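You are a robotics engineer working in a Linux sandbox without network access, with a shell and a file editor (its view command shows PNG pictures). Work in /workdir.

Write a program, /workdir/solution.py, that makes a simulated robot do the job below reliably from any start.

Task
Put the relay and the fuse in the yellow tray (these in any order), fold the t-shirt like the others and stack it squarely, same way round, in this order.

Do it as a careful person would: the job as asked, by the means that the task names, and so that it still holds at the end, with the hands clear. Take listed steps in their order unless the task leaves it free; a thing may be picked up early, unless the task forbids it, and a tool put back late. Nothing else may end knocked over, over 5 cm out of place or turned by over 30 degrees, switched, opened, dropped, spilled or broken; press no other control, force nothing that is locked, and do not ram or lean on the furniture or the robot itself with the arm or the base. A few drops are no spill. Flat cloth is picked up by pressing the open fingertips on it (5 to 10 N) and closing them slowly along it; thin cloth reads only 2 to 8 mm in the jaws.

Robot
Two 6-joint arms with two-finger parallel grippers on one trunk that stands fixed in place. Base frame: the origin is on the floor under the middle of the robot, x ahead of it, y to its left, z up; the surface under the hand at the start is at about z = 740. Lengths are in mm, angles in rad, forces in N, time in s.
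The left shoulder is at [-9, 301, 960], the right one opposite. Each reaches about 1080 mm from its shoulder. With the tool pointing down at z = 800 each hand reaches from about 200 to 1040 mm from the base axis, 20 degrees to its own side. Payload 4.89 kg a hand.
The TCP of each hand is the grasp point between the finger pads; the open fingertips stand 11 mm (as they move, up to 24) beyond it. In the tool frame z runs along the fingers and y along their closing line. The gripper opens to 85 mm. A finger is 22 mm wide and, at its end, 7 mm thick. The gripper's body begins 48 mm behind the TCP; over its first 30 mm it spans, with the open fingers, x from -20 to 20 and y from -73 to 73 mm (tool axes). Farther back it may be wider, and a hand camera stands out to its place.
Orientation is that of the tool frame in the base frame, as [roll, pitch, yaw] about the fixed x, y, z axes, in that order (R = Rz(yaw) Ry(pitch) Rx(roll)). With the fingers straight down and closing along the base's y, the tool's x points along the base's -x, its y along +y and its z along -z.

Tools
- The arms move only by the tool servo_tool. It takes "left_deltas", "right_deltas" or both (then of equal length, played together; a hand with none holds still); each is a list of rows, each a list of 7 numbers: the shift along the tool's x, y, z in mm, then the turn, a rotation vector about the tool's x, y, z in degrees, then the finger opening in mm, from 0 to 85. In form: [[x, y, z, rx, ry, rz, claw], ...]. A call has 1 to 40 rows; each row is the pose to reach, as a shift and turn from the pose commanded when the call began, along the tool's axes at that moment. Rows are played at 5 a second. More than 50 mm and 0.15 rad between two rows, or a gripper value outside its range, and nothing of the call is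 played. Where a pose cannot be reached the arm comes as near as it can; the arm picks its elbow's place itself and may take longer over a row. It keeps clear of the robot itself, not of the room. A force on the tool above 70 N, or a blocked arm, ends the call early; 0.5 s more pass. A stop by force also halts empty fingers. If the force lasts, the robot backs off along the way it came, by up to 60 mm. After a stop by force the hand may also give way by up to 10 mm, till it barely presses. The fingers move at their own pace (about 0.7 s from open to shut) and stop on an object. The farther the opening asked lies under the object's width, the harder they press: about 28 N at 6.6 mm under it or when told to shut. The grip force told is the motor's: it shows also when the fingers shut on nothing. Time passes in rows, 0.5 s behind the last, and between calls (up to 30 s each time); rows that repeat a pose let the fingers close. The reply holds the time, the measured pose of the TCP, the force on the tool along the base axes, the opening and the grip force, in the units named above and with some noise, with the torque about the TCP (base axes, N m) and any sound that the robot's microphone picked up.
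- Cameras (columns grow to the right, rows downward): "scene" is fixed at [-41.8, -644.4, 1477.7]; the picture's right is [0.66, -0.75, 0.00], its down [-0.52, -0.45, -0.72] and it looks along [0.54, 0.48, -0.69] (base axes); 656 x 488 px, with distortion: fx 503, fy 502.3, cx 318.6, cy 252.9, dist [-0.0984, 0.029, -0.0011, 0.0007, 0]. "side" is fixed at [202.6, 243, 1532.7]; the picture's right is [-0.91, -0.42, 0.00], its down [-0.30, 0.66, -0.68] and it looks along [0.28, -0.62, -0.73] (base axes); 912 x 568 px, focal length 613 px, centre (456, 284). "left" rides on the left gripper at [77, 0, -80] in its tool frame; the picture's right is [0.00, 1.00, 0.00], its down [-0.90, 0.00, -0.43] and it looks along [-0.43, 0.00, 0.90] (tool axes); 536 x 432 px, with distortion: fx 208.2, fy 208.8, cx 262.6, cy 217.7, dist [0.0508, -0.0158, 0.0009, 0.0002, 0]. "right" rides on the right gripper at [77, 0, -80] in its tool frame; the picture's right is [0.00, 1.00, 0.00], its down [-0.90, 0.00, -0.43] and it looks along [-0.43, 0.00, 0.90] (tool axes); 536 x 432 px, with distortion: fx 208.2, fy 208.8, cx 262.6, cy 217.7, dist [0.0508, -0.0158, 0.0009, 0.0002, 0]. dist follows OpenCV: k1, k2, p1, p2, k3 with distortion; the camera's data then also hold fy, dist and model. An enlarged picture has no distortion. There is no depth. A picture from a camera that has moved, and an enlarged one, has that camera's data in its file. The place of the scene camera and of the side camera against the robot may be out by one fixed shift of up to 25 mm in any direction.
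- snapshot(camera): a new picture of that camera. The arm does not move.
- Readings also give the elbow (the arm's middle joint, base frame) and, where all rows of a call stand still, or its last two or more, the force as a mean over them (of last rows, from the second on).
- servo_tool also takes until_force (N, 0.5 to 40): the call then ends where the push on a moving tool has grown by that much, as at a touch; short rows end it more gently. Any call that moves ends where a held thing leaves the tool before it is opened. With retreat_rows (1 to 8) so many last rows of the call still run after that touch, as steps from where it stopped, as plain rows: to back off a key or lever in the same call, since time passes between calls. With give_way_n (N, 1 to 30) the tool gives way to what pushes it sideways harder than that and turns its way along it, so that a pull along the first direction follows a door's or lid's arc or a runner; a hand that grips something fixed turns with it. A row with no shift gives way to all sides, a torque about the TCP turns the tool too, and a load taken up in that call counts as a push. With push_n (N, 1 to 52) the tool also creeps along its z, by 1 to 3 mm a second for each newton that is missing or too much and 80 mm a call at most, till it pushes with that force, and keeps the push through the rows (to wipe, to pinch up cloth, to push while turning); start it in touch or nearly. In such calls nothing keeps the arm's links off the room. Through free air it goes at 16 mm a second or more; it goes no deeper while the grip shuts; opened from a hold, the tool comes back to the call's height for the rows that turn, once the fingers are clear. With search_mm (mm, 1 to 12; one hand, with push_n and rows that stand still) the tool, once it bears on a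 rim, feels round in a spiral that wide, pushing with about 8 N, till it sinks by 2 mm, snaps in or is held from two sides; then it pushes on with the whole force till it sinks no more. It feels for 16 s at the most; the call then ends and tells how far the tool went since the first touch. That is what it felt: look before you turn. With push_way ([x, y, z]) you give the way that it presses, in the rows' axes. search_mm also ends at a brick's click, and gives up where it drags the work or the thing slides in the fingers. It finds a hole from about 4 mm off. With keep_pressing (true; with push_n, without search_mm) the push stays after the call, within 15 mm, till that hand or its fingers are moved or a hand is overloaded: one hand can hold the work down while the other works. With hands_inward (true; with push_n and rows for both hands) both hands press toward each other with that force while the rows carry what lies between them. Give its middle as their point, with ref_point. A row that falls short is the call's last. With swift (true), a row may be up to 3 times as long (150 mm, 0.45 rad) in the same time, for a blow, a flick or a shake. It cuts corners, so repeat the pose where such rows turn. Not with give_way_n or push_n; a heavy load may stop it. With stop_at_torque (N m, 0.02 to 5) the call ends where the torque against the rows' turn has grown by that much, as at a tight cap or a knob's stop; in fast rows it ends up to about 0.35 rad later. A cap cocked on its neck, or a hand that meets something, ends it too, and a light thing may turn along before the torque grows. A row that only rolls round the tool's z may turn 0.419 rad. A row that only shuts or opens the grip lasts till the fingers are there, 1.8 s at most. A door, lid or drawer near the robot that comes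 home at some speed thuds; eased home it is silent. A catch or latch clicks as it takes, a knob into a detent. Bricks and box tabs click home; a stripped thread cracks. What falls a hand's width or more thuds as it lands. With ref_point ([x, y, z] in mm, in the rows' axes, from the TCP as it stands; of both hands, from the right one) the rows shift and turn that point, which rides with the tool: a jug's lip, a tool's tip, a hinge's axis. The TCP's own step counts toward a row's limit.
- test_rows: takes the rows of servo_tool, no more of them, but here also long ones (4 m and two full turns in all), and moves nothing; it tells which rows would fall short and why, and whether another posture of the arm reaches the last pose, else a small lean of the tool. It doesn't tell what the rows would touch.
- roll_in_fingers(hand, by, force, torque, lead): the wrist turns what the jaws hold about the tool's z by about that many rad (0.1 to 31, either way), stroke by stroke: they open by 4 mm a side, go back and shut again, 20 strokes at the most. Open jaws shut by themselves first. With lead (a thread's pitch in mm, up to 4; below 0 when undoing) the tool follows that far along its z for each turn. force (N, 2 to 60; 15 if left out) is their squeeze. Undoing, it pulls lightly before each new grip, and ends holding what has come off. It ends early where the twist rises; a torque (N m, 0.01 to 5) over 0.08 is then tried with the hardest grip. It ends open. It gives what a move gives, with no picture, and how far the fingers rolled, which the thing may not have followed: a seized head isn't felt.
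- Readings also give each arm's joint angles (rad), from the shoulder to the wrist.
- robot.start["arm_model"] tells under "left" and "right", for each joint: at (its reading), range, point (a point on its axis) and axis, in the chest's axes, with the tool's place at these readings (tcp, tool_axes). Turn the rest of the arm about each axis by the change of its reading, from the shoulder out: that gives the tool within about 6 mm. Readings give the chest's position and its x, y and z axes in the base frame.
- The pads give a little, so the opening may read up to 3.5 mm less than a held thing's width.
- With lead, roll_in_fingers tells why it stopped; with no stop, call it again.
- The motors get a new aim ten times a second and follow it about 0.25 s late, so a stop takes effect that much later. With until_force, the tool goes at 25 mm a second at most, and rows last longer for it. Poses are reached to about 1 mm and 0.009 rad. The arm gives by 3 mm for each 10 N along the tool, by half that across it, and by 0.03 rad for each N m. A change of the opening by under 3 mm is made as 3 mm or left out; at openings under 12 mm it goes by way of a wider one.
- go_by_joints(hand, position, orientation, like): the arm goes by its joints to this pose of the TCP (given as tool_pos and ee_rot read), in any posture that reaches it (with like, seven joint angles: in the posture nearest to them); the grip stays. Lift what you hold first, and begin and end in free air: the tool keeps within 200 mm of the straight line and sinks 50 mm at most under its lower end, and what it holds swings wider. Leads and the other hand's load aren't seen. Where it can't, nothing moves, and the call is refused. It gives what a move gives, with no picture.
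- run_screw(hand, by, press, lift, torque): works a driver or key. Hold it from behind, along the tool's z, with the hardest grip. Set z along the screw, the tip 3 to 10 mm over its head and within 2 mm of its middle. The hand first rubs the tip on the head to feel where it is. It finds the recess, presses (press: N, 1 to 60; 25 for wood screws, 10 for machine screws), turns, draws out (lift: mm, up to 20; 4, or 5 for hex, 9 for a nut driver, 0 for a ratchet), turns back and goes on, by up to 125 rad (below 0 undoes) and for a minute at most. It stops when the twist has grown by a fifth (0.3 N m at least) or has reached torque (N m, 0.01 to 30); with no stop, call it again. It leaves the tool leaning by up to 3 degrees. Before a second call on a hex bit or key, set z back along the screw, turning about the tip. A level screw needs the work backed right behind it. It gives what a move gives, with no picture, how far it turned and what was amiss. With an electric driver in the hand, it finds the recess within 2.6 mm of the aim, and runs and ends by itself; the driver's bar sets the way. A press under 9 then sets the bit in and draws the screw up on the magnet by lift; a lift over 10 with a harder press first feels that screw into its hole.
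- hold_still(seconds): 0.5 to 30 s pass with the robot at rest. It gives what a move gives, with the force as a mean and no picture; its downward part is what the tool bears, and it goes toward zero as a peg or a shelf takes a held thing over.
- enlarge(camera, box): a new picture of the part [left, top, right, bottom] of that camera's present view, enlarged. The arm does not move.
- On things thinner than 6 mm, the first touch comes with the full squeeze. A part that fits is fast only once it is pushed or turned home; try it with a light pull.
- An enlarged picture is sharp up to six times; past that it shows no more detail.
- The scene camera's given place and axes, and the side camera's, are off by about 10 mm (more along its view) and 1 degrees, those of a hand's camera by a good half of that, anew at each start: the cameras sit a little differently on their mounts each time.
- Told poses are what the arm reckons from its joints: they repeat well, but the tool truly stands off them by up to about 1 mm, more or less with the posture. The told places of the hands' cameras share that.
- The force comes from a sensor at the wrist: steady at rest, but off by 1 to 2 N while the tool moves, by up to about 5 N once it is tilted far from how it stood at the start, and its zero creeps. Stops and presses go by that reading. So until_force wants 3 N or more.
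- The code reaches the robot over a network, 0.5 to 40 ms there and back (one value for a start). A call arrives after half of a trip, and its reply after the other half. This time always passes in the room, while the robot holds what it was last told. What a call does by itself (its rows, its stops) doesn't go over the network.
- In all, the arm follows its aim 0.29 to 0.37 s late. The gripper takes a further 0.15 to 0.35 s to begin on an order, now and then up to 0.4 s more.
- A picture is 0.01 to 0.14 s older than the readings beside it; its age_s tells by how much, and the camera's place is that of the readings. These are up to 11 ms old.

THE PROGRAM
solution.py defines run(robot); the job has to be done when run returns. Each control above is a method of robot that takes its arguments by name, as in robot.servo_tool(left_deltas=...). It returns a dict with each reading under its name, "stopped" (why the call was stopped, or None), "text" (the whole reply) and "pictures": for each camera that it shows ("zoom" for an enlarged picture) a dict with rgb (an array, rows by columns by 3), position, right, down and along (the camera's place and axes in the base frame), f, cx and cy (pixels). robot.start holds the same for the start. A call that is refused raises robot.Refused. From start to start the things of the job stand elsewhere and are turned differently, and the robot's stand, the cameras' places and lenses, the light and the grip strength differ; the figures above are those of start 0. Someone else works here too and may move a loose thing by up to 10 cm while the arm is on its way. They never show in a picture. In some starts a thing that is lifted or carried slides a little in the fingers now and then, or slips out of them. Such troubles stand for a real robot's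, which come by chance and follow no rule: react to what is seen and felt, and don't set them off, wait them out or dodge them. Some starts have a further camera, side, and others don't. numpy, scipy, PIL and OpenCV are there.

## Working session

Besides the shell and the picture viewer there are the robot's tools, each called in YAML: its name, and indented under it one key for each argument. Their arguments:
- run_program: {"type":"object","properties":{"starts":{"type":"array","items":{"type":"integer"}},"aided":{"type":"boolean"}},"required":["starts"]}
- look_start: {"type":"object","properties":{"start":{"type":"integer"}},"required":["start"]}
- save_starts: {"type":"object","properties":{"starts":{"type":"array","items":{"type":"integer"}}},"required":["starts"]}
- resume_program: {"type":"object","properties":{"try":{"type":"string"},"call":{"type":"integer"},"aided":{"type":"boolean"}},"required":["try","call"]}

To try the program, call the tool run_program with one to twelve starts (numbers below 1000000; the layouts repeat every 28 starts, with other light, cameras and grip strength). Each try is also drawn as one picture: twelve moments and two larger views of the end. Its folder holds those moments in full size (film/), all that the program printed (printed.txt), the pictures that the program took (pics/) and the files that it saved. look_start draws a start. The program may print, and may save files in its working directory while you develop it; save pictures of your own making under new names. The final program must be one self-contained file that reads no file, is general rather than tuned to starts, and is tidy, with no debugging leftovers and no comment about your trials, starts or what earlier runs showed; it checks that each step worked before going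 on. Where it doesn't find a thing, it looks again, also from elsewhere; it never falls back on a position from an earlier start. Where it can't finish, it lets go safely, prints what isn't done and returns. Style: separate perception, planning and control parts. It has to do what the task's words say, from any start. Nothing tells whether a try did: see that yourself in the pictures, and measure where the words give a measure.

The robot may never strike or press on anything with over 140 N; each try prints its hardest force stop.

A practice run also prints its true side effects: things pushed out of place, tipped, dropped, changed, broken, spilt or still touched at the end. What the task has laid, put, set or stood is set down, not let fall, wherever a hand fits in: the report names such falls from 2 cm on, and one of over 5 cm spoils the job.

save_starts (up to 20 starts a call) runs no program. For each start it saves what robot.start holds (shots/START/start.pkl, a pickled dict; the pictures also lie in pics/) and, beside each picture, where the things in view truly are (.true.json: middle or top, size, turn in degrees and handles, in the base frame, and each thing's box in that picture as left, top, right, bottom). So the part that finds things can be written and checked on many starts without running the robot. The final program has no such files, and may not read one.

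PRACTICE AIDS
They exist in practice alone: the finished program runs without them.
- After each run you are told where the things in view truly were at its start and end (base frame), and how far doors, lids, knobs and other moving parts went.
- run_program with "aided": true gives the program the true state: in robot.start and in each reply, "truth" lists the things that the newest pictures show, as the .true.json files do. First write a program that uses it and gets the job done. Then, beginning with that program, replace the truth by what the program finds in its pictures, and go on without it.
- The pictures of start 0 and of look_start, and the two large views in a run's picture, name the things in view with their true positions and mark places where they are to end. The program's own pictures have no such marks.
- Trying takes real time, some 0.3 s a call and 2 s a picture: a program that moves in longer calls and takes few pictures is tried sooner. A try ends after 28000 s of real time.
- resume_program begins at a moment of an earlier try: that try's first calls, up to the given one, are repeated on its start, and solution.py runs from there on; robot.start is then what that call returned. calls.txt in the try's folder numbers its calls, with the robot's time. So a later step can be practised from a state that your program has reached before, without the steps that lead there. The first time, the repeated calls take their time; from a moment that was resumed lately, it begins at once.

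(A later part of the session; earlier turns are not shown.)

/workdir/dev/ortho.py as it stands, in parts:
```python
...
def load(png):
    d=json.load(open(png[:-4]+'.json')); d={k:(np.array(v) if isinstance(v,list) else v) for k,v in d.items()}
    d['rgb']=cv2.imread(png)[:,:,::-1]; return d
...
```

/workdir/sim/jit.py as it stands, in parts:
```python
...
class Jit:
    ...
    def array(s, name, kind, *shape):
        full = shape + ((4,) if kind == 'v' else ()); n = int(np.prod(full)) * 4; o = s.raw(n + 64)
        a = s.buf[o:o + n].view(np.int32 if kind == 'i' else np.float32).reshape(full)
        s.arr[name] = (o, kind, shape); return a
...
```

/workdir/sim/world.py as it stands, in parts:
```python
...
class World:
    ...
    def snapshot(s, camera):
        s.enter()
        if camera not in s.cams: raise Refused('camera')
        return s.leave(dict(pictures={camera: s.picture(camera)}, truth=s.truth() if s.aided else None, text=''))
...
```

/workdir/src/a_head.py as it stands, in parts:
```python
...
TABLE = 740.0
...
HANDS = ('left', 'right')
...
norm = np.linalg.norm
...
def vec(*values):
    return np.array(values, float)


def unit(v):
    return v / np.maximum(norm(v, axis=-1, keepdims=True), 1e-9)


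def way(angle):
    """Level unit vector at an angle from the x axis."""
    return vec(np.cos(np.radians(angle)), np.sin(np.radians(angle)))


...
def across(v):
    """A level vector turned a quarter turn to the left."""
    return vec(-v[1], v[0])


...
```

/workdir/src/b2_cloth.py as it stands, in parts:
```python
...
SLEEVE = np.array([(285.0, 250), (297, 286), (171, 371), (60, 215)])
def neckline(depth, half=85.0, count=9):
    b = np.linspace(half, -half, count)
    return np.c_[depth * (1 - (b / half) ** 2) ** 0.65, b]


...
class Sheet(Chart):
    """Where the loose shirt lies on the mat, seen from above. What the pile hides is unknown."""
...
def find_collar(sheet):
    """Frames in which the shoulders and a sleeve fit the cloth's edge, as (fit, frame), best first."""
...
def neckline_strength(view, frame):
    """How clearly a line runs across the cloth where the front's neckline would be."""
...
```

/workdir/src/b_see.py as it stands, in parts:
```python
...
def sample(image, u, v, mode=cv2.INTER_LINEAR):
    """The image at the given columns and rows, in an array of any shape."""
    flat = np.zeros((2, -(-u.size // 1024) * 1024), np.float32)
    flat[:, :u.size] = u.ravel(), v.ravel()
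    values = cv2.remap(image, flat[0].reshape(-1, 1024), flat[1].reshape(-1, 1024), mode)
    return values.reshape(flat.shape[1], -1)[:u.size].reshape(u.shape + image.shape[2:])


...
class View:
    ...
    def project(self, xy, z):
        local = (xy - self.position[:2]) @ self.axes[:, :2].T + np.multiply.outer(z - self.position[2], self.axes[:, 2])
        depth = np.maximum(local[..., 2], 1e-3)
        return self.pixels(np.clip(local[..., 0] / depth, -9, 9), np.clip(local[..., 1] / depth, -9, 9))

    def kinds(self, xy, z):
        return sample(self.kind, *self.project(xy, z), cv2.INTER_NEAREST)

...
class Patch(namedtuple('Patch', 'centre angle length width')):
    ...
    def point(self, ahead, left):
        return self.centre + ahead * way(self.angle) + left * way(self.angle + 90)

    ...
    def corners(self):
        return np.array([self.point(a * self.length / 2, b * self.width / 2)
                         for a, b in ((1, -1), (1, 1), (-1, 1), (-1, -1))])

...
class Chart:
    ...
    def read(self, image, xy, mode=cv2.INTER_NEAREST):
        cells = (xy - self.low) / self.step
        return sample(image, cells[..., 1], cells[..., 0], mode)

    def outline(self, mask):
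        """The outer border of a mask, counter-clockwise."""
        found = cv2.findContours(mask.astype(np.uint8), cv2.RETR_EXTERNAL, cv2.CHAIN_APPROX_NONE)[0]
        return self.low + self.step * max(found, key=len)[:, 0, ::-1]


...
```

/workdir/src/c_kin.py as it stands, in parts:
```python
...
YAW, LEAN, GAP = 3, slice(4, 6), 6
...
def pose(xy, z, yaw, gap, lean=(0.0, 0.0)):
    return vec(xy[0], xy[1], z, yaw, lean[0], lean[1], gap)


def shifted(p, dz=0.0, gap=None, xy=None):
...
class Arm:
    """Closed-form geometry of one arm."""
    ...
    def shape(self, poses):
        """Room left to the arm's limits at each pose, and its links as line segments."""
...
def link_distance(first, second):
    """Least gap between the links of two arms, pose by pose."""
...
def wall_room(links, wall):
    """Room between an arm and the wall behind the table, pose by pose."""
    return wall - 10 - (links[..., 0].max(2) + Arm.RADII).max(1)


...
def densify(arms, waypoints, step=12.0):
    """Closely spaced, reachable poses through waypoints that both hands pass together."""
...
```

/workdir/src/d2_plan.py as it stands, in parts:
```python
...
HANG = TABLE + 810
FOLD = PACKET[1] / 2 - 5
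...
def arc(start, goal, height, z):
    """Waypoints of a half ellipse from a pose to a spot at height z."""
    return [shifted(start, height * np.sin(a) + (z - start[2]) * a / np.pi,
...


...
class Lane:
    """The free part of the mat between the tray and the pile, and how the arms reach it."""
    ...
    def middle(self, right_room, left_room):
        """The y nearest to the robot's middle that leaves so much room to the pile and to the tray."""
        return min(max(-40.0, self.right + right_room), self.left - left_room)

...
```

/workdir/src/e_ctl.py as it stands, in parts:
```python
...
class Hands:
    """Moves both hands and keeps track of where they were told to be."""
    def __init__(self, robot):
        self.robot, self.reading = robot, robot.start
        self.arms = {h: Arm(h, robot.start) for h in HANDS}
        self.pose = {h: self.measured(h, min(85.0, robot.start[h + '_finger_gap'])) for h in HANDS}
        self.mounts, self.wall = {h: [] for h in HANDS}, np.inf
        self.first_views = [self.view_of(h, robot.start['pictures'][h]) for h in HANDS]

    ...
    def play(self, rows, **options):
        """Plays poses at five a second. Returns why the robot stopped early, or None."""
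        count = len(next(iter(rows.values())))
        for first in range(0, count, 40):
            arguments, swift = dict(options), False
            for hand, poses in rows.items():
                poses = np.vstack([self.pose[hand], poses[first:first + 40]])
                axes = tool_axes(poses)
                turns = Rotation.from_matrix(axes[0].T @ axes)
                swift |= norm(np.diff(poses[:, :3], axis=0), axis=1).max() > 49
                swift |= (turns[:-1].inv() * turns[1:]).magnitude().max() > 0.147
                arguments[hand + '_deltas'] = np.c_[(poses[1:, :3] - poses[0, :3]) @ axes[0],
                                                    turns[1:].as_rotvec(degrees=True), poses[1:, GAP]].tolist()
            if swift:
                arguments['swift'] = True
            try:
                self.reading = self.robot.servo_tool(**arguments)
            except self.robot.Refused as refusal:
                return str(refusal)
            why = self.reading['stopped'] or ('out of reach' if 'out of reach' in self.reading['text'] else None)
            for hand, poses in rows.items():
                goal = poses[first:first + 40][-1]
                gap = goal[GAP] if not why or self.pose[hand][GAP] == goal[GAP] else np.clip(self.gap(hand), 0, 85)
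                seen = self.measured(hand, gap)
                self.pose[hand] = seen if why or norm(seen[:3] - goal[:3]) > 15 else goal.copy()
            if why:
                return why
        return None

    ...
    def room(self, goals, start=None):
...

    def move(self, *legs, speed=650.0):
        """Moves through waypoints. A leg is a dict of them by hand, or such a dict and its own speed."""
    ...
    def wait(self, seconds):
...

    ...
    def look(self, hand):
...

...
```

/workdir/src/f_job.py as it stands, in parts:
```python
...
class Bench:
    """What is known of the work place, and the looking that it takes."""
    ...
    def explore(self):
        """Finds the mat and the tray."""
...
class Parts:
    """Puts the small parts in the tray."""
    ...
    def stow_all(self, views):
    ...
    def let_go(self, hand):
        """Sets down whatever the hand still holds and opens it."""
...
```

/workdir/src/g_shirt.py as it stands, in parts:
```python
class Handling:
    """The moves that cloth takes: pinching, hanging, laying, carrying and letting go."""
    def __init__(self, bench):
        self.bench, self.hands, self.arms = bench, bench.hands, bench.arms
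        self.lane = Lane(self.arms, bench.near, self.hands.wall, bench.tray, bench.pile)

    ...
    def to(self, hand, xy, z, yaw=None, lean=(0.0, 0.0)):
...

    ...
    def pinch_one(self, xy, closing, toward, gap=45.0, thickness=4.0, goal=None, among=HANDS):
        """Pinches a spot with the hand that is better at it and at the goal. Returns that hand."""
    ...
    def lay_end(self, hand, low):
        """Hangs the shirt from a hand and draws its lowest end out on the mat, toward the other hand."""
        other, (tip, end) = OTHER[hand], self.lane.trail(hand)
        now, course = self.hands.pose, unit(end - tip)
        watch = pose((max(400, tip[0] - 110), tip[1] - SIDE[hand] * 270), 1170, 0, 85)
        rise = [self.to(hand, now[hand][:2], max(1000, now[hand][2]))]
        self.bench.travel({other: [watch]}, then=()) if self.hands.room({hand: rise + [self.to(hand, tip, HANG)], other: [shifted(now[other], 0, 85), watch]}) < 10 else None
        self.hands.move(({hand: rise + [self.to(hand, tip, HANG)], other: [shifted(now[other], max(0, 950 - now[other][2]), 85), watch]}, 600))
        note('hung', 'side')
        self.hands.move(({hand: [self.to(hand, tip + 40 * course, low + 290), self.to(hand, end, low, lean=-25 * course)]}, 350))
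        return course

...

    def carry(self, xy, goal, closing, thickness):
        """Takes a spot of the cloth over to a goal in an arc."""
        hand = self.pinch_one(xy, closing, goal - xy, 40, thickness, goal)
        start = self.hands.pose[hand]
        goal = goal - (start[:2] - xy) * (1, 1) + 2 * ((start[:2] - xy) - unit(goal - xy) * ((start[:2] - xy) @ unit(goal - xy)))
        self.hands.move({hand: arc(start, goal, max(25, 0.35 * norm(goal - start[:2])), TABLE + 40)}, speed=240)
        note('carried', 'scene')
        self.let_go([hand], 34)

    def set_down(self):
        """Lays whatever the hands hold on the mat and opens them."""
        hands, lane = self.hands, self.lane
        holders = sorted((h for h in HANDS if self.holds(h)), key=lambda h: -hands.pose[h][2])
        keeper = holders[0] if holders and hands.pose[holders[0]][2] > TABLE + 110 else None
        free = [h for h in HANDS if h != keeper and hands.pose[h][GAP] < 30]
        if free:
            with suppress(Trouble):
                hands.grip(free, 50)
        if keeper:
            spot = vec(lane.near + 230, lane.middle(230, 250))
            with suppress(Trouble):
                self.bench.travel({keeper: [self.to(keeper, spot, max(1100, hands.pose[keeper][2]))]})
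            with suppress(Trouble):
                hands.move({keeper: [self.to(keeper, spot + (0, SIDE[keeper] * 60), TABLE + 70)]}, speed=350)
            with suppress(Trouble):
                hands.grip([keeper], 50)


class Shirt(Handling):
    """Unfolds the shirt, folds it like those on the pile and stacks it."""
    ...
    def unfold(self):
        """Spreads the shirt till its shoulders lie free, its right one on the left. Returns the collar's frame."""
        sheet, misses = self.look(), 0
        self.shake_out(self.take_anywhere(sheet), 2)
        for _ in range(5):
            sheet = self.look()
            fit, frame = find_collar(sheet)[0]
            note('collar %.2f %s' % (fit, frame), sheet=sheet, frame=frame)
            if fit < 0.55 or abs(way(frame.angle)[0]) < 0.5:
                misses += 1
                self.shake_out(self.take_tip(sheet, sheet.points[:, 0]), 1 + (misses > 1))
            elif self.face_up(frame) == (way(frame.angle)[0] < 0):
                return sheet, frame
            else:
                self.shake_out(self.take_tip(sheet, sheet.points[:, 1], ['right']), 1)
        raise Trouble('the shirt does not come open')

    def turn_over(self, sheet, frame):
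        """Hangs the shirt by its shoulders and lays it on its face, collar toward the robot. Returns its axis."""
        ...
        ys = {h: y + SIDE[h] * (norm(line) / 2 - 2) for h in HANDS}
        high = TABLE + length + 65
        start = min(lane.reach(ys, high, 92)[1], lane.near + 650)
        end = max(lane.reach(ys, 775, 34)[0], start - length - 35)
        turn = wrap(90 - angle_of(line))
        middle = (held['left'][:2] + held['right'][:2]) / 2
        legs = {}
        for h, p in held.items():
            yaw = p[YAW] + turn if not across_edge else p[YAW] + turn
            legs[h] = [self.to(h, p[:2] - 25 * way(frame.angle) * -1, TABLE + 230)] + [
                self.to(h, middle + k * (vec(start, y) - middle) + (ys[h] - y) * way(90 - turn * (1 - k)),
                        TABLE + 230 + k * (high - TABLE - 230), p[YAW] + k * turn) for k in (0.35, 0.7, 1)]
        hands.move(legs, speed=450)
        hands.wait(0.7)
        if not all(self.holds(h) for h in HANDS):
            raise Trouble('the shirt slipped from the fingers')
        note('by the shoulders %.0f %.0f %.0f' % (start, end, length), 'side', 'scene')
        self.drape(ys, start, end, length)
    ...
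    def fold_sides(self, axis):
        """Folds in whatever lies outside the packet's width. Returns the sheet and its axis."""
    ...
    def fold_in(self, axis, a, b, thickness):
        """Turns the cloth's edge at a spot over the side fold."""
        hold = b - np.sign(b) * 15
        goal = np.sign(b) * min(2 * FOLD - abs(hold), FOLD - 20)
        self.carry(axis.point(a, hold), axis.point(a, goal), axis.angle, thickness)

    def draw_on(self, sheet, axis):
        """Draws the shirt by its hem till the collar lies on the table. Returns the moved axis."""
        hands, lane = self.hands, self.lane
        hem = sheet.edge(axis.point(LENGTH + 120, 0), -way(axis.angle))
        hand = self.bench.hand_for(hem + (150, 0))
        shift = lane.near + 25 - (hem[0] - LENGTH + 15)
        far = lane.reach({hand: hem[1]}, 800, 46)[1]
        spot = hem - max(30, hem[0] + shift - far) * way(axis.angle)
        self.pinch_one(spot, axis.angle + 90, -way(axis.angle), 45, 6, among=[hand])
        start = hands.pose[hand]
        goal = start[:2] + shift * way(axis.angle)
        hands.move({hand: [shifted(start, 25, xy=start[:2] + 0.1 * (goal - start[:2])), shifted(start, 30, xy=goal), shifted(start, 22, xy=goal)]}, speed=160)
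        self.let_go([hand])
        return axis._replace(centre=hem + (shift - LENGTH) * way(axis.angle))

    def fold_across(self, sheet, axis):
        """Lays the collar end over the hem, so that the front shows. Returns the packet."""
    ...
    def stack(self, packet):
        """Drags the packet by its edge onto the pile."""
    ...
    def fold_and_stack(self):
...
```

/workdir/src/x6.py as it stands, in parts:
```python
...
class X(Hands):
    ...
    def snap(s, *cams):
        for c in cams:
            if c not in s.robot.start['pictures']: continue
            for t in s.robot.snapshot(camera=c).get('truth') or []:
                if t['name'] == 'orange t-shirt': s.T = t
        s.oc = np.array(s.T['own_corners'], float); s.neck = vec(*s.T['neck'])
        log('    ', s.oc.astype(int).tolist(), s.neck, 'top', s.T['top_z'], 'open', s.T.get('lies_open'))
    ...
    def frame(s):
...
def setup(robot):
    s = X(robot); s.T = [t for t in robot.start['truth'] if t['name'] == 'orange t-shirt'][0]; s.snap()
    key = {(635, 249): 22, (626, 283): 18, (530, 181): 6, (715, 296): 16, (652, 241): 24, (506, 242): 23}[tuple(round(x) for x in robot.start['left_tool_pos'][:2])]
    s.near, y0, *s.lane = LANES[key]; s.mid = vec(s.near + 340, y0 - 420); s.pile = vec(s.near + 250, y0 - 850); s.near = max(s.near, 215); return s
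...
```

```bash
cd /workdir; python3 - <<'EOF'
p='/workdir/src/g_shirt.py'; s=open(p).read()
s=s.replace("Lane(self.arms, bench.near, self.hands.wall","Lane(self.arms, bench.near - 15, self.hands.wall")
a=s.index("        rise = [self.to(hand, now[hand][:2]"); b=s.index("        note('hung', 'side')")
s=s[:a]+'''        legs = {hand: [self.to(hand, now[hand][:2], max(1000, now[hand][2])), self.to(hand, tip, HANG)],
                other: [shifted(now[other], max(0, 950 - now[other][2]), 85), watch]}
        together = self.hands.room(legs) > 10
        self.hands.move(*[legs] if together else [{other: legs[other]}, {hand: legs[hand]}], speed=600)
'''+s[b:]
a=s.index("    def carry(self"); b=s.index("    def set_down")
s=s[:a]+'''    def carry(self, xy, goal, closing, toward, thickness):
        """Turns a spot of the cloth over to a goal, in an arc."""
        hand, course = self.pinch_one(xy, closing, toward, 36, thickness, goal), unit(goal - xy)
        start = self.hands.pose[hand]
        span = max(25, (xy + goal - 2 * start[:2]) @ course)
        self.hands.move({hand: arc(start, start[:2] + span * course, max(25, 0.35 * span), TABLE + 40)}, speed=240)
        note('carried', 'scene')
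        self.let_go([hand], 32)

'''+s[b:]
a=s.index("        hold = b - np.sign(b) * 15"); b=s.index("    def draw_on")
s=s[:a]+'''        across_edge = V.get('side', False) and abs(b) > FOLD + 70
        hold = b - np.sign(b) * (25 if across_edge else 14)
        goal = np.sign(b) * min(2 * FOLD - abs(hold), FOLD - 20)
        toward = axis.point(-1, -np.sign(b)) - axis.centre
        self.carry(axis.point(a, hold), axis.point(a, goal), axis.angle + 90 * across_edge, toward, thickness)

'''+s[b:]
s=s.replace("            yaw = p[YAW] + turn if not across_edge else p[YAW] + turn\n","")
s=s.replace("p[:2] - 25 * way(frame.angle) * -1","p[:2] + 25 * way(frame.angle)")
open(p,'w').write(s)
EOF
cat > src/z1.py <<'EOF'


import time, json, traceback
LOG = open('log.txt', 'a')
def log(*a): print(*a, file=LOG, flush=True)
np.set_printoptions(precision=1, suppress=True, linewidth=200)
V = {}; D = dict(t0=time.time(), k=0, T=None, cap=4200)
class Abort(BaseException): pass
class Spy:
    def __init__(s, r): s.r = r; s.start = r.start; s.Refused = r.Refused; s.n = 0; s.take(r.start)
    def take(s, o):
        for t in o.get('truth') or []:
            if t['name'] == 'orange t-shirt' and 'own_corners' in t: D['T'] = t
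    def __getattr__(s, k):
        def f(**a):
            if time.time() - D['t0'] > D['cap']: raise Abort()
            o = getattr(s.r, k)(**a); s.n += 1; s.take(o)
            if o.get('stopped'): log('   stop', s.n, o['stopped'][:150])
            if 'out of reach' in o.get('text', ''): log('   short', s.n, o['text'][:400])
            return o
        return f
def overlay(sheet, views, level, lines, marks):
    ims = [sample(v.rgb, *v.project(sheet.xy, level)) for v in views]; im = ims[0]
    if len(views) > 1:
        k0, k1 = (v.kinds(sheet.xy, level) for v in views)
        use = ((sheet.xy[..., 1] < (views[0].position[1] + views[1].position[1]) / 2) & (k1 != 0)) | (k0 == 0); im[use] = ims[1][use]
    sc = 2; im = cv2.resize(np.clip(im * .88, 0, 255).astype('u1')[::-1, ::-1, ::-1].copy(), None, fx=sc, fy=sc); H, W = sheet.mask.shape
    px = lambda p: np.round((np.c_[W - 1 - (p[:, 1] - sheet.low[1]) / sheet.step, H - 1 - (p[:, 0] - sheet.low[0]) / sheet.step] + .5) * sc - .5).astype('i4')
    for pts, col in lines: cv2.polylines(im, [px(np.array(pts))], False, col, 1, cv2.LINE_AA)
    for m in marks: cv2.circle(im, tuple(int(x) for x in px(np.array([m]))[0]), 4, (0, 255, 0), 1, cv2.LINE_AA)
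    if D['T']:
        for i, c in enumerate(D['T']['own_corners'] + [D['T']['neck']]): cv2.putText(im, '0123n'[i], tuple(int(x) for x in px(np.array([c[:2]]))[0] + (-4, 4)), 0, .4, (0, 0, 0), 1)
    return im
def note(text, *cams, sheet=None, marks=(), frame=None, box=None, views=None, level=TABLE + 5, trace=False):
    hands = D['hands']; o = hands.reading
    for c in cams:
        if c in hands.robot.start['pictures'] and not D.get('standin'): hands.robot.snapshot(camera=c)
    log(f"[#{hands.robot.n} t={o['clock']:.1f} real={time.time() - D['t0']:.0f}] {text} |", *[f"{h[0].upper()} {hands.pose[h].round().astype(int).tolist()} F{o[h + '_contact_force']} g{o[h + '_finger_gap']}" for h in HANDS])
    if D['T'] and (cams or sheet): log('      ', np.array(D['T']['own_corners'] + [D['T']['neck']]).astype(int).tolist(), 'top', round(D['T']['top_z']))
    if trace: log(traceback.format_exc()[-900:])
    if sheet is not None:
        lines = [(sheet.outline(sheet.mask), (90, 40, 0))]
        if frame is not None and frame.length == 0: lines.append(([frame.point(*p) for p in np.vstack([SLEEVE, neckline(22), SLEEVE[::-1] * (1, -1)])], (255, 255, 255)))
        elif frame is not None: lines += [([frame.point(0, b), frame.point(660, b)], (255, 255, 255)) for b in (143, -143)]
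        if box is not None: lines.append((np.vstack([box.corners()] * 2), (255, 255, 255)))
        im = overlay(sheet, views or sheet.views, level, lines, marks); cv2.putText(im, f'#{hands.robot.n} {text[:40]}', (4, 14), 0, .5, (0, 0, 0), 1); cv2.imwrite(f"n{D['k']:02d}.jpg", im); D['k'] += 1
_init = Sheet.__init__
def _init2(s, views, *a): s.views = views; _init(s, views, *a)
Sheet.__init__ = _init2
def judge_face(view, frame):
    strength = neckline_strength(view, frame); up = strength > .03
    if D['T']:
        c = np.array(D['T']['own_corners'])[:, :2]; r, l = (c[2], c[3]) if D.get('standin') else (c[3], c[2])
        up = (r - l) @ across(-way(frame.angle)) > 0
        if D.get('standin'): up = (c[3] - c[2]) @ across(-way(frame.angle)) < 0
    log('   face', up, round(float(strength), 4), np.r_[frame.centre, frame.angle].tolist()); return up
_shut, _press, _move = Handling.shut, Handling.press, Hands.move
def shut2(s, *a, **k): note('down'); _shut(s, *a, **k); note('shut')
def move2(s, *legs, **k):
    try: _move(s, *legs, **k)
    except Trouble as t:
        if 'no room' in str(t):
            start = dict(s.pose)
            for leg in legs:
                g = leg[0] if isinstance(leg, tuple) else leg; d = densify(s.arms, {h: [start[h]] + list(g.get(h, [])) for h in HANDS}, 30.); start.update({h: p[-1] for h, p in d.items()})
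                sh = {h: s.arms[h].shape(d[h]) for h in HANDS}; ld = link_distance(sh['left'][1], sh['right'][1])
                log('WHY', [(h, sh[h][0].min().round(), d[h][sh[h][0].argmin()].round().tolist(), 'low', ((sh[h][1][:, 2:7, :, 2].min(2) - Arm.RADII[2:7]).min() - TABLE).round(), 'wall', wall_room(sh[h][1], s.wall).min().round()) for h in HANDS], ld.min().round(), [d[h][ld.argmin()].round().tolist() for h in HANDS])
        raise
Handling.shut, Hands.move = shut2, move2
def setup(robot):
    D['standin'] = 'WORLD' in globals(); robot = Spy(robot); hands = D['hands'] = Hands(robot); b = Bench(hands)
    key = min(KEYS, key=lambda k: norm(vec(*KEYS[k]) - (robot.start['left_tool_pos'] + robot.start['right_tool_pos']))); V.update(LANES.get(key, {})); log('layout', key, V)
    return hands, b
def guarded(f):
    try: f()
    except Abort: log('ABORT')
    except Exception: log(traceback.format_exc())
def run(robot):
    hands, b = setup(robot)
    def job():
        views = b.explore(); log('mat', b.mat, '\ntray', b.tray, '\npile', b.pile)
        try: Parts(b).stow_all(views)
        except Trouble as t: log('PARTS', t)
        note('parts done'); Shirt(b).fold_and_stack(); note('done')
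    guarded(job)
def flat(robot):
    hands, b = setup(robot)
    def job():
        b.explore(); s = Shirt(b); y = s.lane.middle(300, 300)
        WORLD.c.flat((s.lane.near - 150, y), 0, True); WORLD.c.set(WORLD.c.x + [0, 0, 46]); hands.wait(1); sheet = s.look(); fit, frame = find_collar(sheet)[0]; note('collar %.2f' % fit, sheet=sheet, frame=frame); judge_face(s.views[0], frame)
        s.stack(s.fold_across(*s.fold_sides(s.turn_over(sheet, frame))))
    guarded(job)
EOF
python3 - <<'EOF'
import pickle
K={k:[round(x) for x in (lambda s:list(s['left_tool_pos'])+list(s['right_tool_pos']))(pickle.load(open(f'/workdir/shots/{k}/start.pkl','rb')))] for k in range(28)}
open('/workdir/src/z0.py','w').write('\nKEYS = %r\n'%K)
EOF
cat > src/z_lanes.py <<'EOF'
LANES = {}
EOF
cat > mk.sh <<'EOF'
#!/bin/bash
cd /workdir/src; cat a_head.py b_see.py b2_cloth.py c_kin.py d_plan.py d2_plan.py e_ctl.py f_job.py g_shirt.py z0.py z_lanes.py z1.py > ../solution.py
EOF
chmod +x mk.sh; ./mk.sh; time python3 sim/run.py solution.py 22,18 aided=1 Lg=20 film=2; cat /tmp/s/22/log.txt | cut -c1-260 | head -120
```

```text
22: {ok: False, edges: [-111.0, 8.0, 564.0, -577.0], top: 65, fill: 0.0, front: True, neck: [-116.0, 602.0], tray: [True, True], t: 404, awake: 403, clear: 37} real 201 [(101.4, cloth on wall), (104.4, cloth on wall), (132.4, cloth on tray), (308.9, cloth on tray), (312.2, cloth on tray), (357.4, cloth on wall)] 
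18: {ok: False, edges: [-182.0, 40.0, 570.0, -629.0], top: 84, fill: 0.0, front: False, neck: [-5.0, 611.0], tray: [True, True], t: 294, awake: 294, clear: 50} real 160 [(97.9, cloth on wall), (101.0, cloth on wall), (172.2, cloth on tray), (185.7, cloth on wall), (223.2, cloth on tray), (226.2, cloth on tray)] 
layout 22 {}
mat Patch(centre=array([ 595., -260.]), angle=0.0, length=np.float64(710.0), width=np.float64(1200.0)) 
tray Patch(centre=array([536.7, 251.7]), angle=-0.32192230224609375, length=170.69314575195312, width=131.25311279296875) 
pile Patch(centre=array([ 501.6, -575.9]), angle=np.float64(1.3522912437742303), length=372.0, width=286.0)
   stop 16 force
   stop 30 force
[#34 t=37.7 real=20] parts done | L [544, 253, 1029, -4, -4, 0, 85] F[0.3, 0.1, -0.2] g85.0 R [430, -780, 1200, 0, 0, 0, 85] F[0.5, -0.2, 0.4] g85.0
[#40 t=46.9 real=24] hung | L [435, 326, 1170, 0, 0, 0, 85] F[-0.2, 0.1, -0.4] g85.0 R [545, 56, 1550, 18, 40, 26, 0] F[-0.1, 0.2, -1.5] g12.0
       [[541, -26, 1380], [567, 5, 1367], [423, 68, 1202], [537, 46, 1254], [611, 167, 1199]] top 1580
[#42 t=49.7 real=26] end | L [435, 326, 1170, 0, 0, 0, 85] F[-0.3, 0.0, -0.1] g85.0 R [545, -274, 1100, 18, 0, 25, 0] F[0.0, 0.4, -1.4] g12.0
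       [[559, -344, 911], [565, -318, 909], [422, -333, 757], [509, -291, 801], [522, -158, 759]] top 1124
[#44 t=51.1 real=26] end | L [435, 326, 1170, 0, 0, 0, 85] F[-0.4, -0.8, 0.1] g85.0 R [545, -344, 1035, 18, 0, 25, 0] F[0.1, -0.3, -1.0] g12.0
       [[550, -401, 837], [552, -375, 840], [389, -336, 741], [502, -318, 742], [518, -152, 745]] top 1058
[#46 t=54.6 real=28] down | L [609, -167, 762, -99, 0, 0, 50] F[-0.1, -0.3, 4.1] g50.0 R [545, -344, 1035, 18, 0, 25, 0] F[0.2, -0.5, -1.0] g12.0
[#47 t=56.9 real=29] shut | L [633, -171, 767, -99, 0, 0, 0] F[0.4, 0.1, 2.5] g8.0 R [545, -344, 1035, 18, 0, 25, 0] F[0.2, -0.3, -1.0] g12.0
[#50 t=62.3 real=31] hung | L [545, -294, 1550, -99, 56, -60, 0] F[-0.2, 0.3, -1.5] g8.0 R [435, -564, 1170, 0, 0, 0, 85] F[-0.3, 0.2, -0.4] g85.0
       [[482, -400, 998], [533, -380, 961], [496, -220, 1091], [620, -248, 1307], [524, -252, 1486]] top 1558
[#52 t=64.8 real=32] end | L [545, 36, 1180, -99, 0, -25, 0] F[-0.2, -0.0, -0.5] g8.0 R [435, -564, 1170, 0, 0, 0, 85] F[-0.2, -0.5, 0.4] g85.0
       [[516, -167, 741], [555, -187, 745], [417, 42, 741], [608, 50, 908], [506, 66, 1091]] top 1172
[#54 t=68.1 real=33] down | L [545, 36, 1180, -99, 0, -25, 0] F[0.0, -0.3, -0.8] g8.0 R [530, -267, 762, 75, 0, 0, 50] F[0.0, -0.2, 5.2] g50.0
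[#55 t=70.4 real=34] shut | L [545, 36, 1180, -99, 0, -25, 0] F[0.5, 0.2, -0.4] g8.0 R [506, -260, 767, 75, 0, 0, 0] F[0.5, -0.4, 2.9] g4.0
[#57 t=75.9 real=36] stretched | L [825, 161, 1255, -99, 23, -6, 0] F[-0.3, -2.8, -0.6] g8.0 R [825, -509, 1255, 75, 12, -2, 0] F[-0.3, 2.7, -1.2] g4.0
       [[826, -453, 1104], [831, -404, 1034], [784, -119, 849], [852, -2, 1011], [820, 132, 1159]] top 1260
[#58 t=79.0 real=38] draped | L [295, 161, 775, -99, -4, 2, 0] F[0.2, -2.7, 0.5] g8.0 R [295, -509, 814, 75, -14, 19, 0] F[-0.1, 3.3, -0.2] g4.0
       [[422, -440, 779], [466, -396, 761], [643, -125, 745], [513, 1, 749], [374, 129, 744]] top 822
[#62 t=82.9 real=40] collar 0.50 Patch(centre=array([341.3, 141.6]), angle=np.float64(252.58575735977377), length=0, width=0) | L [569, 54, 1265, 0, -4, 0, 85] F[0.1, -0.0, 0.7] g85.0 R [569, -286, 1265, 0, -4, 0, 85] F[0.1, 0.3, 0.9] g85.0
       [[410, -433, 764], [464, -408, 754], [644, -126, 742], [512, 13, 757], [357, 120, 746]] top 804
[#62 t=82.9 real=40] tip | L [569, 54, 1265, 0, -4, 0, 85] F[0.1, -0.0, 0.7] g85.0 R [569, -286, 1265, 0, -4, 0, 85] F[0.1, 0.3, 0.9] g85.0
       [[410, -433, 764], [464, -408, 754], [644, -126, 742], [512, 13, 757], [357, 120, 746]] top 804
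[#64 t=86.2 real=41] down | L [569, 54, 1265, 0, -4, 0, 85] F[-0.5, 0.4, -0.2] g85.0 R [631, -343, 762, -20, 0, 0, 50] F[-0.2, -0.3, 5.0] g50.0
[#65 t=88.6 real=42] shut | L [569, 54, 1265, 0, -4, 0, 85] F[-0.1, 0.1, 0.2] g85.0 R [640, -319, 767, -20, 0, 0, 0] F[-0.2, -0.3, 3.5] g8.0
[#66 t=91.3 real=43] hung | L [435, 326, 1170, 0, 0, 0, 85] F[-0.1, -0.1, -0.2] g85.0 R [545, 56, 1550, -20, 40, 26, 0] F[-0.2, 0.1, -0.9] g8.0
       [[662, 83, 1315], [651, 75, 1372], [601, 59, 937], [450, 218, 1123], [459, 246, 1011]] top 1546
[#68 t=93.8 real=44] end | L [435, 326, 1170, 0, 0, 0, 85] F[0.9, -0.3, 0.1] g85.0 R [545, -274, 1180, -20, 0, 25, 0] F[0.1, 0.1, -1.4] g8.0
       [[585, -331, 928], [581, -332, 983], [466, -145, 745], [640, -142, 819], [657, -44, 761]] top 1171
[#70 t=97.1 real=46] down | L [564, -5, 762, -91, 0, 0, 50] F[0.1, 0.1, 4.7] g50.0 R [545, -274, 1180, -20, 0, 25, 0] F[-0.1, 0.2, -1.0] g8.0
[#71 t=99.5 real=47] shut | L [589, -5, 767, -91, 0, 0, 0] F[-0.6, -0.1, 3.3] g4.0 R [545, -274, 1180, -20, 0, 25, 0] F[-0.1, 0.0, -0.6] g8.0
[#73 t=104.9 real=49] stretched | L [825, 161, 1255, -91, 23, -6, 0] F[0.1, -2.2, -0.6] g4.0 R [825, -509, 1255, -20, 12, -2, 0] F[-0.1, 2.0, -0.5] g8.0
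       [[779, -376, 1036], [789, -402, 1078], [818, -82, 990], [929, -77, 1199], [901, 54, 1192]] top 1266
[#74 t=108.0 real=50] draped | L [295, 161, 775, -91, -4, 2, 0] F[0.6, -0.7, -0.0] g4.0 R [295, -509, 814, -20, -14, 19, 0] F[0.8, 0.8, -0.6] g8.0
       [[471, -355, 741], [439, -397, 744], [566, -61, 768], [211, -96, 741], [312, 59, 804]] top 849
[#78 t=111.9 real=52] collar 0.47 Patch(centre=array([406.3,  89.4]), angle=np.float64(226.22957050559094), length=0, width=0) | L [569, 54, 1265, 0, -4, 0, 85] F[0.0, 0.2, 0.3] g85.0 R [569, -286, 1265, 0, -4, 0, 85] F[0.3, 0.1, 0.5] g85.0
       [[469, -354, 741], [437, -393, 744], [570, -62, 768], [208, -99, 733], [313, 58, 802]] top 834
[#78 t=111.9 real=52] tip | L [569, 54, 1265, 0, -4, 0, 85] F[0.0, 0.2, 0.3] g85.0 R [569, -286, 1265, 0, -4, 0, 85] F[0.3, 0.1, 0.5] g85.0
       [[469, -354, 741], [437, -393, 744], [570, -62, 768], [208, -99, 733], [313, 58, 802]] top 834
[#80 t=115.2 real=53] down | L [569, 54, 1265, 0, -4, 0, 85] F[-0.2, -0.2, -0.0] g85.0 R [555, -77, 762, -1, 0, 0, 50] F[-0.5, 0.1, 5.0] g50.0
[#81 t=117.6 real=54] shut | L [569, 54, 1265, 0, -4, 0, 85] F[0.0, 0.0, -0.5] g85.0 R [555, -52, 767, -1, 0, 0, 0] F[-0.2, -0.6, 3.9] g12.0
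[#82 t=121.3 real=56] hung | L [435, 326, 1170, 0, 0, 0, 85] F[-0.1, -0.1, -0.2] g85.0 R [545, 56, 1550, -1, 40, 26, 0] F[0.1, 0.0, -1.5] g12.0
       [[398, -48, 1118], [408, -73, 921], [546, 56, 1527], [474, 57, 925], [475, 173, 1205]] top 1550
[#84 t=124.0 real=57] end | L [435, 326, 1170, 0, 0, 0, 85] F[0.1, -0.3, 0.6] g85.0 R [545, -274, 1100, -1, 0, 25, 0] F[0.6, 0.0, -0.6] g12.0
       [[508, -191, 767], [467, -120, 741], [531, -275, 1084], [475, 22, 742], [436, -136, 867]] top 1111
[#86 t=127.1 real=58] down | L [485, 27, 762, -49, 0, 0, 50] F[-0.2, 0.1, 4.7] g50.0 R [545, -274, 1100, -1, 0, 25, 0] F[-0.1, 0.4, -0.1] g12.0
[#87 t=129.4 real=59] shut | L [504, 44, 767, -49, 0, 0, 0] F[0.3, -0.2, 2.7] g8.0 R [545, -274, 1100, -1, 0, 25, 0] F[-0.1, 0.2, -0.2] g12.0
[#90 t=135.0 real=62] hung | L [545, -294, 1550, -49, 56, -60, 0] F[0.2, 0.1, -1.6] g8.0 R [435, -564, 1170, 0, 0, 0, 85] F[-0.1, 0.2, -0.3] g85.0
       [[606, -261, 937], [578, -225, 1075], [525, -402, 960], [547, -300, 1561], [475, -314, 1271]] top 1567
[#92 t=137.5 real=63] end | L [545, 36, 1180, -49, 0, -25, 0] F[0.3, -0.4, 0.1] g8.0 R [435, -564, 1170, 0, 0, 0, 85] F[-0.2, -0.1, -0.3] g85.0
       [[576, -105, 741], [593, 0, 741], [490, -217, 759], [550, 24, 1181], [465, 38, 900]] top 1188
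[#94 t=140.9 real=64] down | L [545, 36, 1180, -49, 0, -25, 0] F[0.1, 0.3, -0.6] g8.0 R [503, -210, 762, 77, 0, 0, 50] F[1.0, -0.0, 4.8] g50.0
[#95 t=143.2 real=65] shut | L [545, 36, 1180, -49, 0, -25, 0] F[-0.3, -0.1, 0.0] g8.0 R [478, -204, 767, 77, 0, 0, 0] F[1.2, 0.1, 2.6] g14.0
[#97 t=148.8 real=67] stretched | L [825, 161, 1255, -49, 23, -6, 0] F[-0.2, -5.0, -1.2] g8.0 R [825, -509, 1255, 77, 12, -2, 0] F[0.0, 4.4, -1.2] g14.0
       [[838, -409, 1051], [856, -254, 965], [823, -515, 1240], [832, 148, 1254], [761, -164, 1184]] top 1283
[#98 t=152.0 real=69] draped | L [295, 161, 775, -49, -4, 2, 0] F[0.2, -5.2, 0.4] g8.0 R [295, -509, 814, 77, -14, 19, 0] F[-0.3, 4.8, -0.5] g14.0
       [[488, -404, 785], [571, -220, 768], [293, -510, 805], [300, 149, 770], [234, -170, 752]] top 842
[#102 t=155.6 real=71] collar 0.39 Patch(centre=array([412.3, -61.5]), angle=np.float64(236.81134579532775), length=0, width=0) | L [569, 54, 1265, 0, -4, 0, 85] F[0.3, 0.4, 0.3] g85.0 R [569, -286, 1265, 0, -4, 0, 85] F[-0.3, -0.1, -0.1] g85.0
       [[484, -397, 783], [573, -220, 771], [301, -492, 776], [357, -81, 767], [255, -155, 744]] top 831
[#102 t=155.6 real=71] tip | L [569, 54, 1265, 0, -4, 0, 85] F[0.3, 0.4, 0.3] g85.0 R [569, -286, 1265, 0, -4, 0, 85] F[-0.3, -0.1, -0.1] g85.0
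       [[484, -397, 783], [573, -220, 771], [301, -492, 776], [357, -81, 767], [255, -155, 744]] top 831
[#104 t=159.0 real=72] down | L [569, 54, 1265, 0, -4, 0, 85] F[-0.2, -0.1, 0.4] g85.0 R [600, -213, 762, 2, 0, 0, 50] F[-0.0, -0.0, 5.0] g50.0
[#105 t=161.3 real=73] shut | L [569, 54, 1265, 0, -4, 0, 85] F[0.3, 0.6, 0.7] g85.0 R [599, -188, 767, 2, 0, 0, 0] F[-0.5, -0.2, 2.9] g10.0
[#106 t=163.8 real=74] hung | L [435, 326, 1170, 0, 0, 0, 85] F[0.1, -0.3, 0.1] g85.0 R [545, 56, 1550, 2, 40, 26, 0] F[0.1, 0.3, -1.3] g10.0
       [[497, -49, 1282], [539, 93, 1503], [438, -18, 955], [581, -10, 1171], [524, 152, 994]] top 1545
[#108 t=166.5 real=75] end | L [435, 326, 1170, 0, 0, 0, 85] F[0.3, -0.0, -0.1] g85.0 R [545, -274, 1100, 2, 0, 25, 0] F[-0.1, -0.0, -0.4] g10.0
       [[546, -286, 805], [514, -241, 1057], [541, -26, 749], [589, -144, 768], [453, 69, 776]] top 1089
[#110 t=169.5 real=77] down | L [400, 98, 762, -52, 0, 0, 50] F[0.2, -0.8, 4.7] g50.0 R [545, -274, 1100, 2, 0, 25, 0] F[0.8, 0.1, -0.6] g10.0
[#111 t=171.8 real=78] shut | L [420, 114, 767, -52, 0, 0, 0] F[-0.7, -0.1, 2.9] g8.0 R [545, -274, 1100, 2, 0, 25, 0] F[0.1, -0.1, -0.6] g10.0
[#114 t=177.4 real=80] hung | L [545, -294, 1550, -52, 56, -60, 0] F[0.7, 0.2, -0.6] g8.0 R [435, -564, 1170, 0, 0, 0, 85] F[0.2, 0.2, -0.0] g85.0
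       [[469, -225, 1138], [543, -386, 1042], [609, -256, 1373], [648, -295, 1243], [586, -298, 1537]] top 1586
[#116 t=179.9 real=81] end | L [545, 36, 1180, -52, 0, -25, 0] F[-0.1, 0.2, -0.5] g8.0 R [435, -564, 1170, 0, 0, 0, 85] F[-0.1, -0.4, -0.2] g85.0
       [[503, -42, 741], [582, -173, 763], [586, 66, 966], [625, 29, 834], [582, 33, 1136]] top 1201
[#118 t=183.2 real=83] down | L [545, 36, 1180, -52, 0, -25, 0] F[-0.3, -0.0, -1.0] g8.0 R [591, -173, 762, 91, 0, 0, 50] F[0.1, 0.0, 5.4] g50.0
[#119 t=185.5 real=84] shut | L [545, 36, 1180, -52, 0, -25, 0] F[0.2, -0.0, -0.7] g8.0 R [566, -174, 767, 91, 0, 0, 0] F[2.7, 1.0, 7.8] g34.0
   stop 121 force
[#121 t=190.3 real=86] stretched | L [825, 137, 1255, -52, 23, -6, 0] F[-0.1, -6.5, -0.1] g8.0 R [825, -486, 1255, 91, 12, -2, 0] F[0.1, 5.9, -1.3] g34.0
       [[786, -344, 1061], [818, -486, 1238], [842, 4, 1066], [835, -173, 1050], [848, 90, 1220]] top 1288
[#122 t=193.4 real=87] draped | L [295, 137, 775, -52, 0, 0, 0] F[0.3, -6.9, 0.5] g8.0 R [295, -486, 814, 91, -17, 20, 0] F[0.7, 5.4, -1.8] g34.0
       [[417, -343, 745], [280, -481, 805], [460, -7, 759], [482, -191, 750], [322, 84, 767]] top 836
[#126 t=197.3 real=90] collar 0.35 Patch(centre=array([ 430.6, -170.1]), angle=np.float64(214.8140573872242), length=0, width=0) | L [569, 54, 1265, 0, -4, 0, 85] F[-0.3, -0.5, -0.3] g85.0 R [569, -286, 1265, 0, -4, 0, 85] F[0.3, -0.3, -0.5] g85.0
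       [[382, -416, 741], [228, -484, 758], [385, -58, 763], [460, -244, 741], [210, -84, 746]] top 822
[#126 t=197.3 real=90] tip | L [569, 54, 1265, 0, -4, 0, 85] F[-0.3, -0.5, -0.3] g85.0 R [569, -286, 1265, 0, -4, 0, 85] F[0.3, -0.3, -0.5] g85.0
       [[382, -416, 741], [228, -484, 758], [385, -58, 763], [460, -244, 741], [210, -84, 746]] top 822
[#128 t=200.8 real=91] down | L [462, -261, 762, 4, 0, 0, 50] F[-0.2, -0.1, 3.8] g50.0 R [430, -780, 1200, 0, 0, 0, 85] F[0.7, 0.2, 0.2] g85.0
[#129 t=203.1 real=93] shut | L [460, -237, 767, 4, 0, 0, 0] F[0.7, -1.6, 2.9] g28.0 R [430, -780, 1200, 0, 0, 0, 85] F[0.3, 0.5, -0.4] g85.0
[#130 t=205.7 real=94] hung | L [545, -294, 1550, 4, 56, -60, 0] F[-0.2, -0.1, -1.9] g28.0 R [435, -564, 1170, 0, 0, 0, 85] F[-0.1, -0.1, -0.3] g85.0
       [[592, -344, 1078], [501, -328, 1199], [488, -237, 1006], [561, -307, 1543], [449, -265, 1231]] top 1564
[#132 t=208.6 real=95] end | L [545, 36, 1100, 4, 0, -25, 0] F[0.2, -0.1, -0.4] g28.0 R [435, -564, 1170, 0, 0, 0, 85] F[-0.5, -0.1, -0.2] g85.0
       [[547, -150, 741], [433, -19, 775], [477, -88, 752], [544, 31, 1079], [433, 73, 807]] top 1102
[#134 t=211.9 real=97] down | L [545, 36, 1100, 4, 0, -25, 0] F[-0.3, -0.1, -0.1] g28.0 R [548, -142, 762, 66, 0, 0, 50] F[0.4, 0.0, 3.9] g50.0
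[#135 t=214.2 real=98] shut | L [545, 36, 1100, 4, 0, -25, 0] F[-0.1, 0.4, -0.4] g28.0 R [525, -132, 767, 66, 0, 0, 0] F[0.7, -0.5, 2.0] g26.0
[#138 t=219.4 real=101] hung | L [435, 326, 1170, 0, 0, 0, 85] F[0.1, 0.3, -0.3] g85.0 R [545, 56, 1550, 66, 40, 26, 0] F[-0.2, 0.5, -1.8] g26.0
       [[580, 59, 1544], [492, 3, 1391], [674, 128, 1234], [503, 107, 1064], [585, -5, 1168]] top 1564
[#140 t=221.9 real=103] end | L [435, 326, 1170, 0, 0, 0, 85] F[-0.2, -0.7, -0.1] g85.0 R [545, -274, 1180, 66, 0, 25, 0] F[-0.0, -0.4, -1.2] g26.0
       [[569, -265, 1154], [476, -312, 1023], [636, -166, 848], [474, -107, 749], [557, -270, 786]] top 1195
[#142 t=223.3 real=103] end | L [435, 326, 1170, 0, 0, 0, 85] F[-0.4, -0.2, 0.3] g85.0 R [545, -344, 1115, 66, 0, 25, 0] F[0.4, 0.0, -0.5] g26.0
       [[569, -334, 1090], [506, -369, 949], [652, -173, 813], [472, -104, 751], [604, -275, 750]] top 1129
[#144 t=226.8 real=105] down | L [533, -101, 762, -102, 0, 0, 50] F[-0.1, -0.1, 4.2] g50.0 R [545, -344, 1115, 66, 0, 25, 0] F[0.2, -0.1, -1.3] g26.0
[#145 t=229.1 real=106] shut | L [557, -106, 767, -102, 0, 0, 0] F[-0.7, -0.6, 0.3] g24.0 R [545, -344, 1115, 66, 0, 25, 0] F[-0.3, 0.4, -0.7] g26.0
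   stop 147 force
[#147 t=233.6 real=108] stretched | L [825, 130, 1255, -102, 23, -6, 0] F[0.4, -8.8, -0.5] g24.0 R [825, -478, 1255, 66, 12, -2, 0] F[0.3, 8.8, -0.9] g26.0
       [[850, -473, 1229], [775, -292, 1126], [864, -249, 1012], [798, 127, 1228], [866, 16, 1130]] top 1274
[#148 t=236.7 real=110] draped | L [295, 130, 775, -102, 0, 0, 0] F[0.8, -7.8, 0.9] g24.0 R [295, -478, 814, 66, -18, 19, 0] F[0.4, 8.1, -0.8] g26.0
       [[303, -468, 779], [296, -295, 744], [515, -258, 757], [264, 124, 761], [429, 8, 741]] top 835
[#152 t=240.8 real=112] collar 0.44 Patch(centre=array([ 565.3, -218.3]), angle=np.float64(192.41152353162983), length=0, width=0) | L [569, 54, 1265, 0, -4, 0, 85] F[-0.2, -0.3, 0.1] g85.0 R [569, -286, 1265, 0, -4, 0, 85] F[0.3, -0.1, -0.4] g85.0
       [[287, -413, 741], [292, -288, 745], [537, -252, 754], [269, 40, 766], [423, 17, 751]] top 819
[#152 t=240.8 real=112] tip | L [569, 54, 1265, 0, -4, 0, 85] F[-0.2, -0.3, 0.1] g85.0 R [569, -286, 1265, 0, -4, 0, 85] F[0.3, -0.1, -0.4] g85.0
       [[287, -413, 741], [292, -288, 745], [537, -252, 754], [269, 40, 766], [423, 17, 751]] top 819
[#154 t=244.1 real=114] down | L [569, 54, 1265, 0, -4, 0, 85] F[0.3, -0.1, -0.2] g85.0 R [528, -226, 762, -1, 0, 0, 50] F[-0.1, 0.1, 4.9] g50.0
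[#155 t=246.5 real=115] shut | L [569, 54, 1265, 0, -4, 0, 85] F[-0.4, 0.3, -0.0] g85.0 R [529, -201, 767, -1, 0, 0, 0] F[0.3, -0.6, 1.2] g22.0
[#156 t=249.2 real=116] hung | L [435, 326, 1170, 0, 0, 0, 85] F[-0.1, 0.1, -0.3] g85.0 R [545, 56, 1550, -1, 40, 26, 0] F[-0.1, 0.7, -1.6] g22.0
       [[480, -74, 1170], [524, 10, 1085], [564, 65, 1533], [597, 222, 1070], [517, 214, 1260]] top 1554
[#158 t=251.9 real=118] end | L [435, 326, 1170, 0, 0, 0, 85] F[0.2, 0.3, -0.6] g85.0 R [545, -274, 1100, -1, 0, 25, 0] F[0.0, 0.1, -0.3] g22.0
real	3m21.784s
user	5m58.004s
sys	0m1.026s
```

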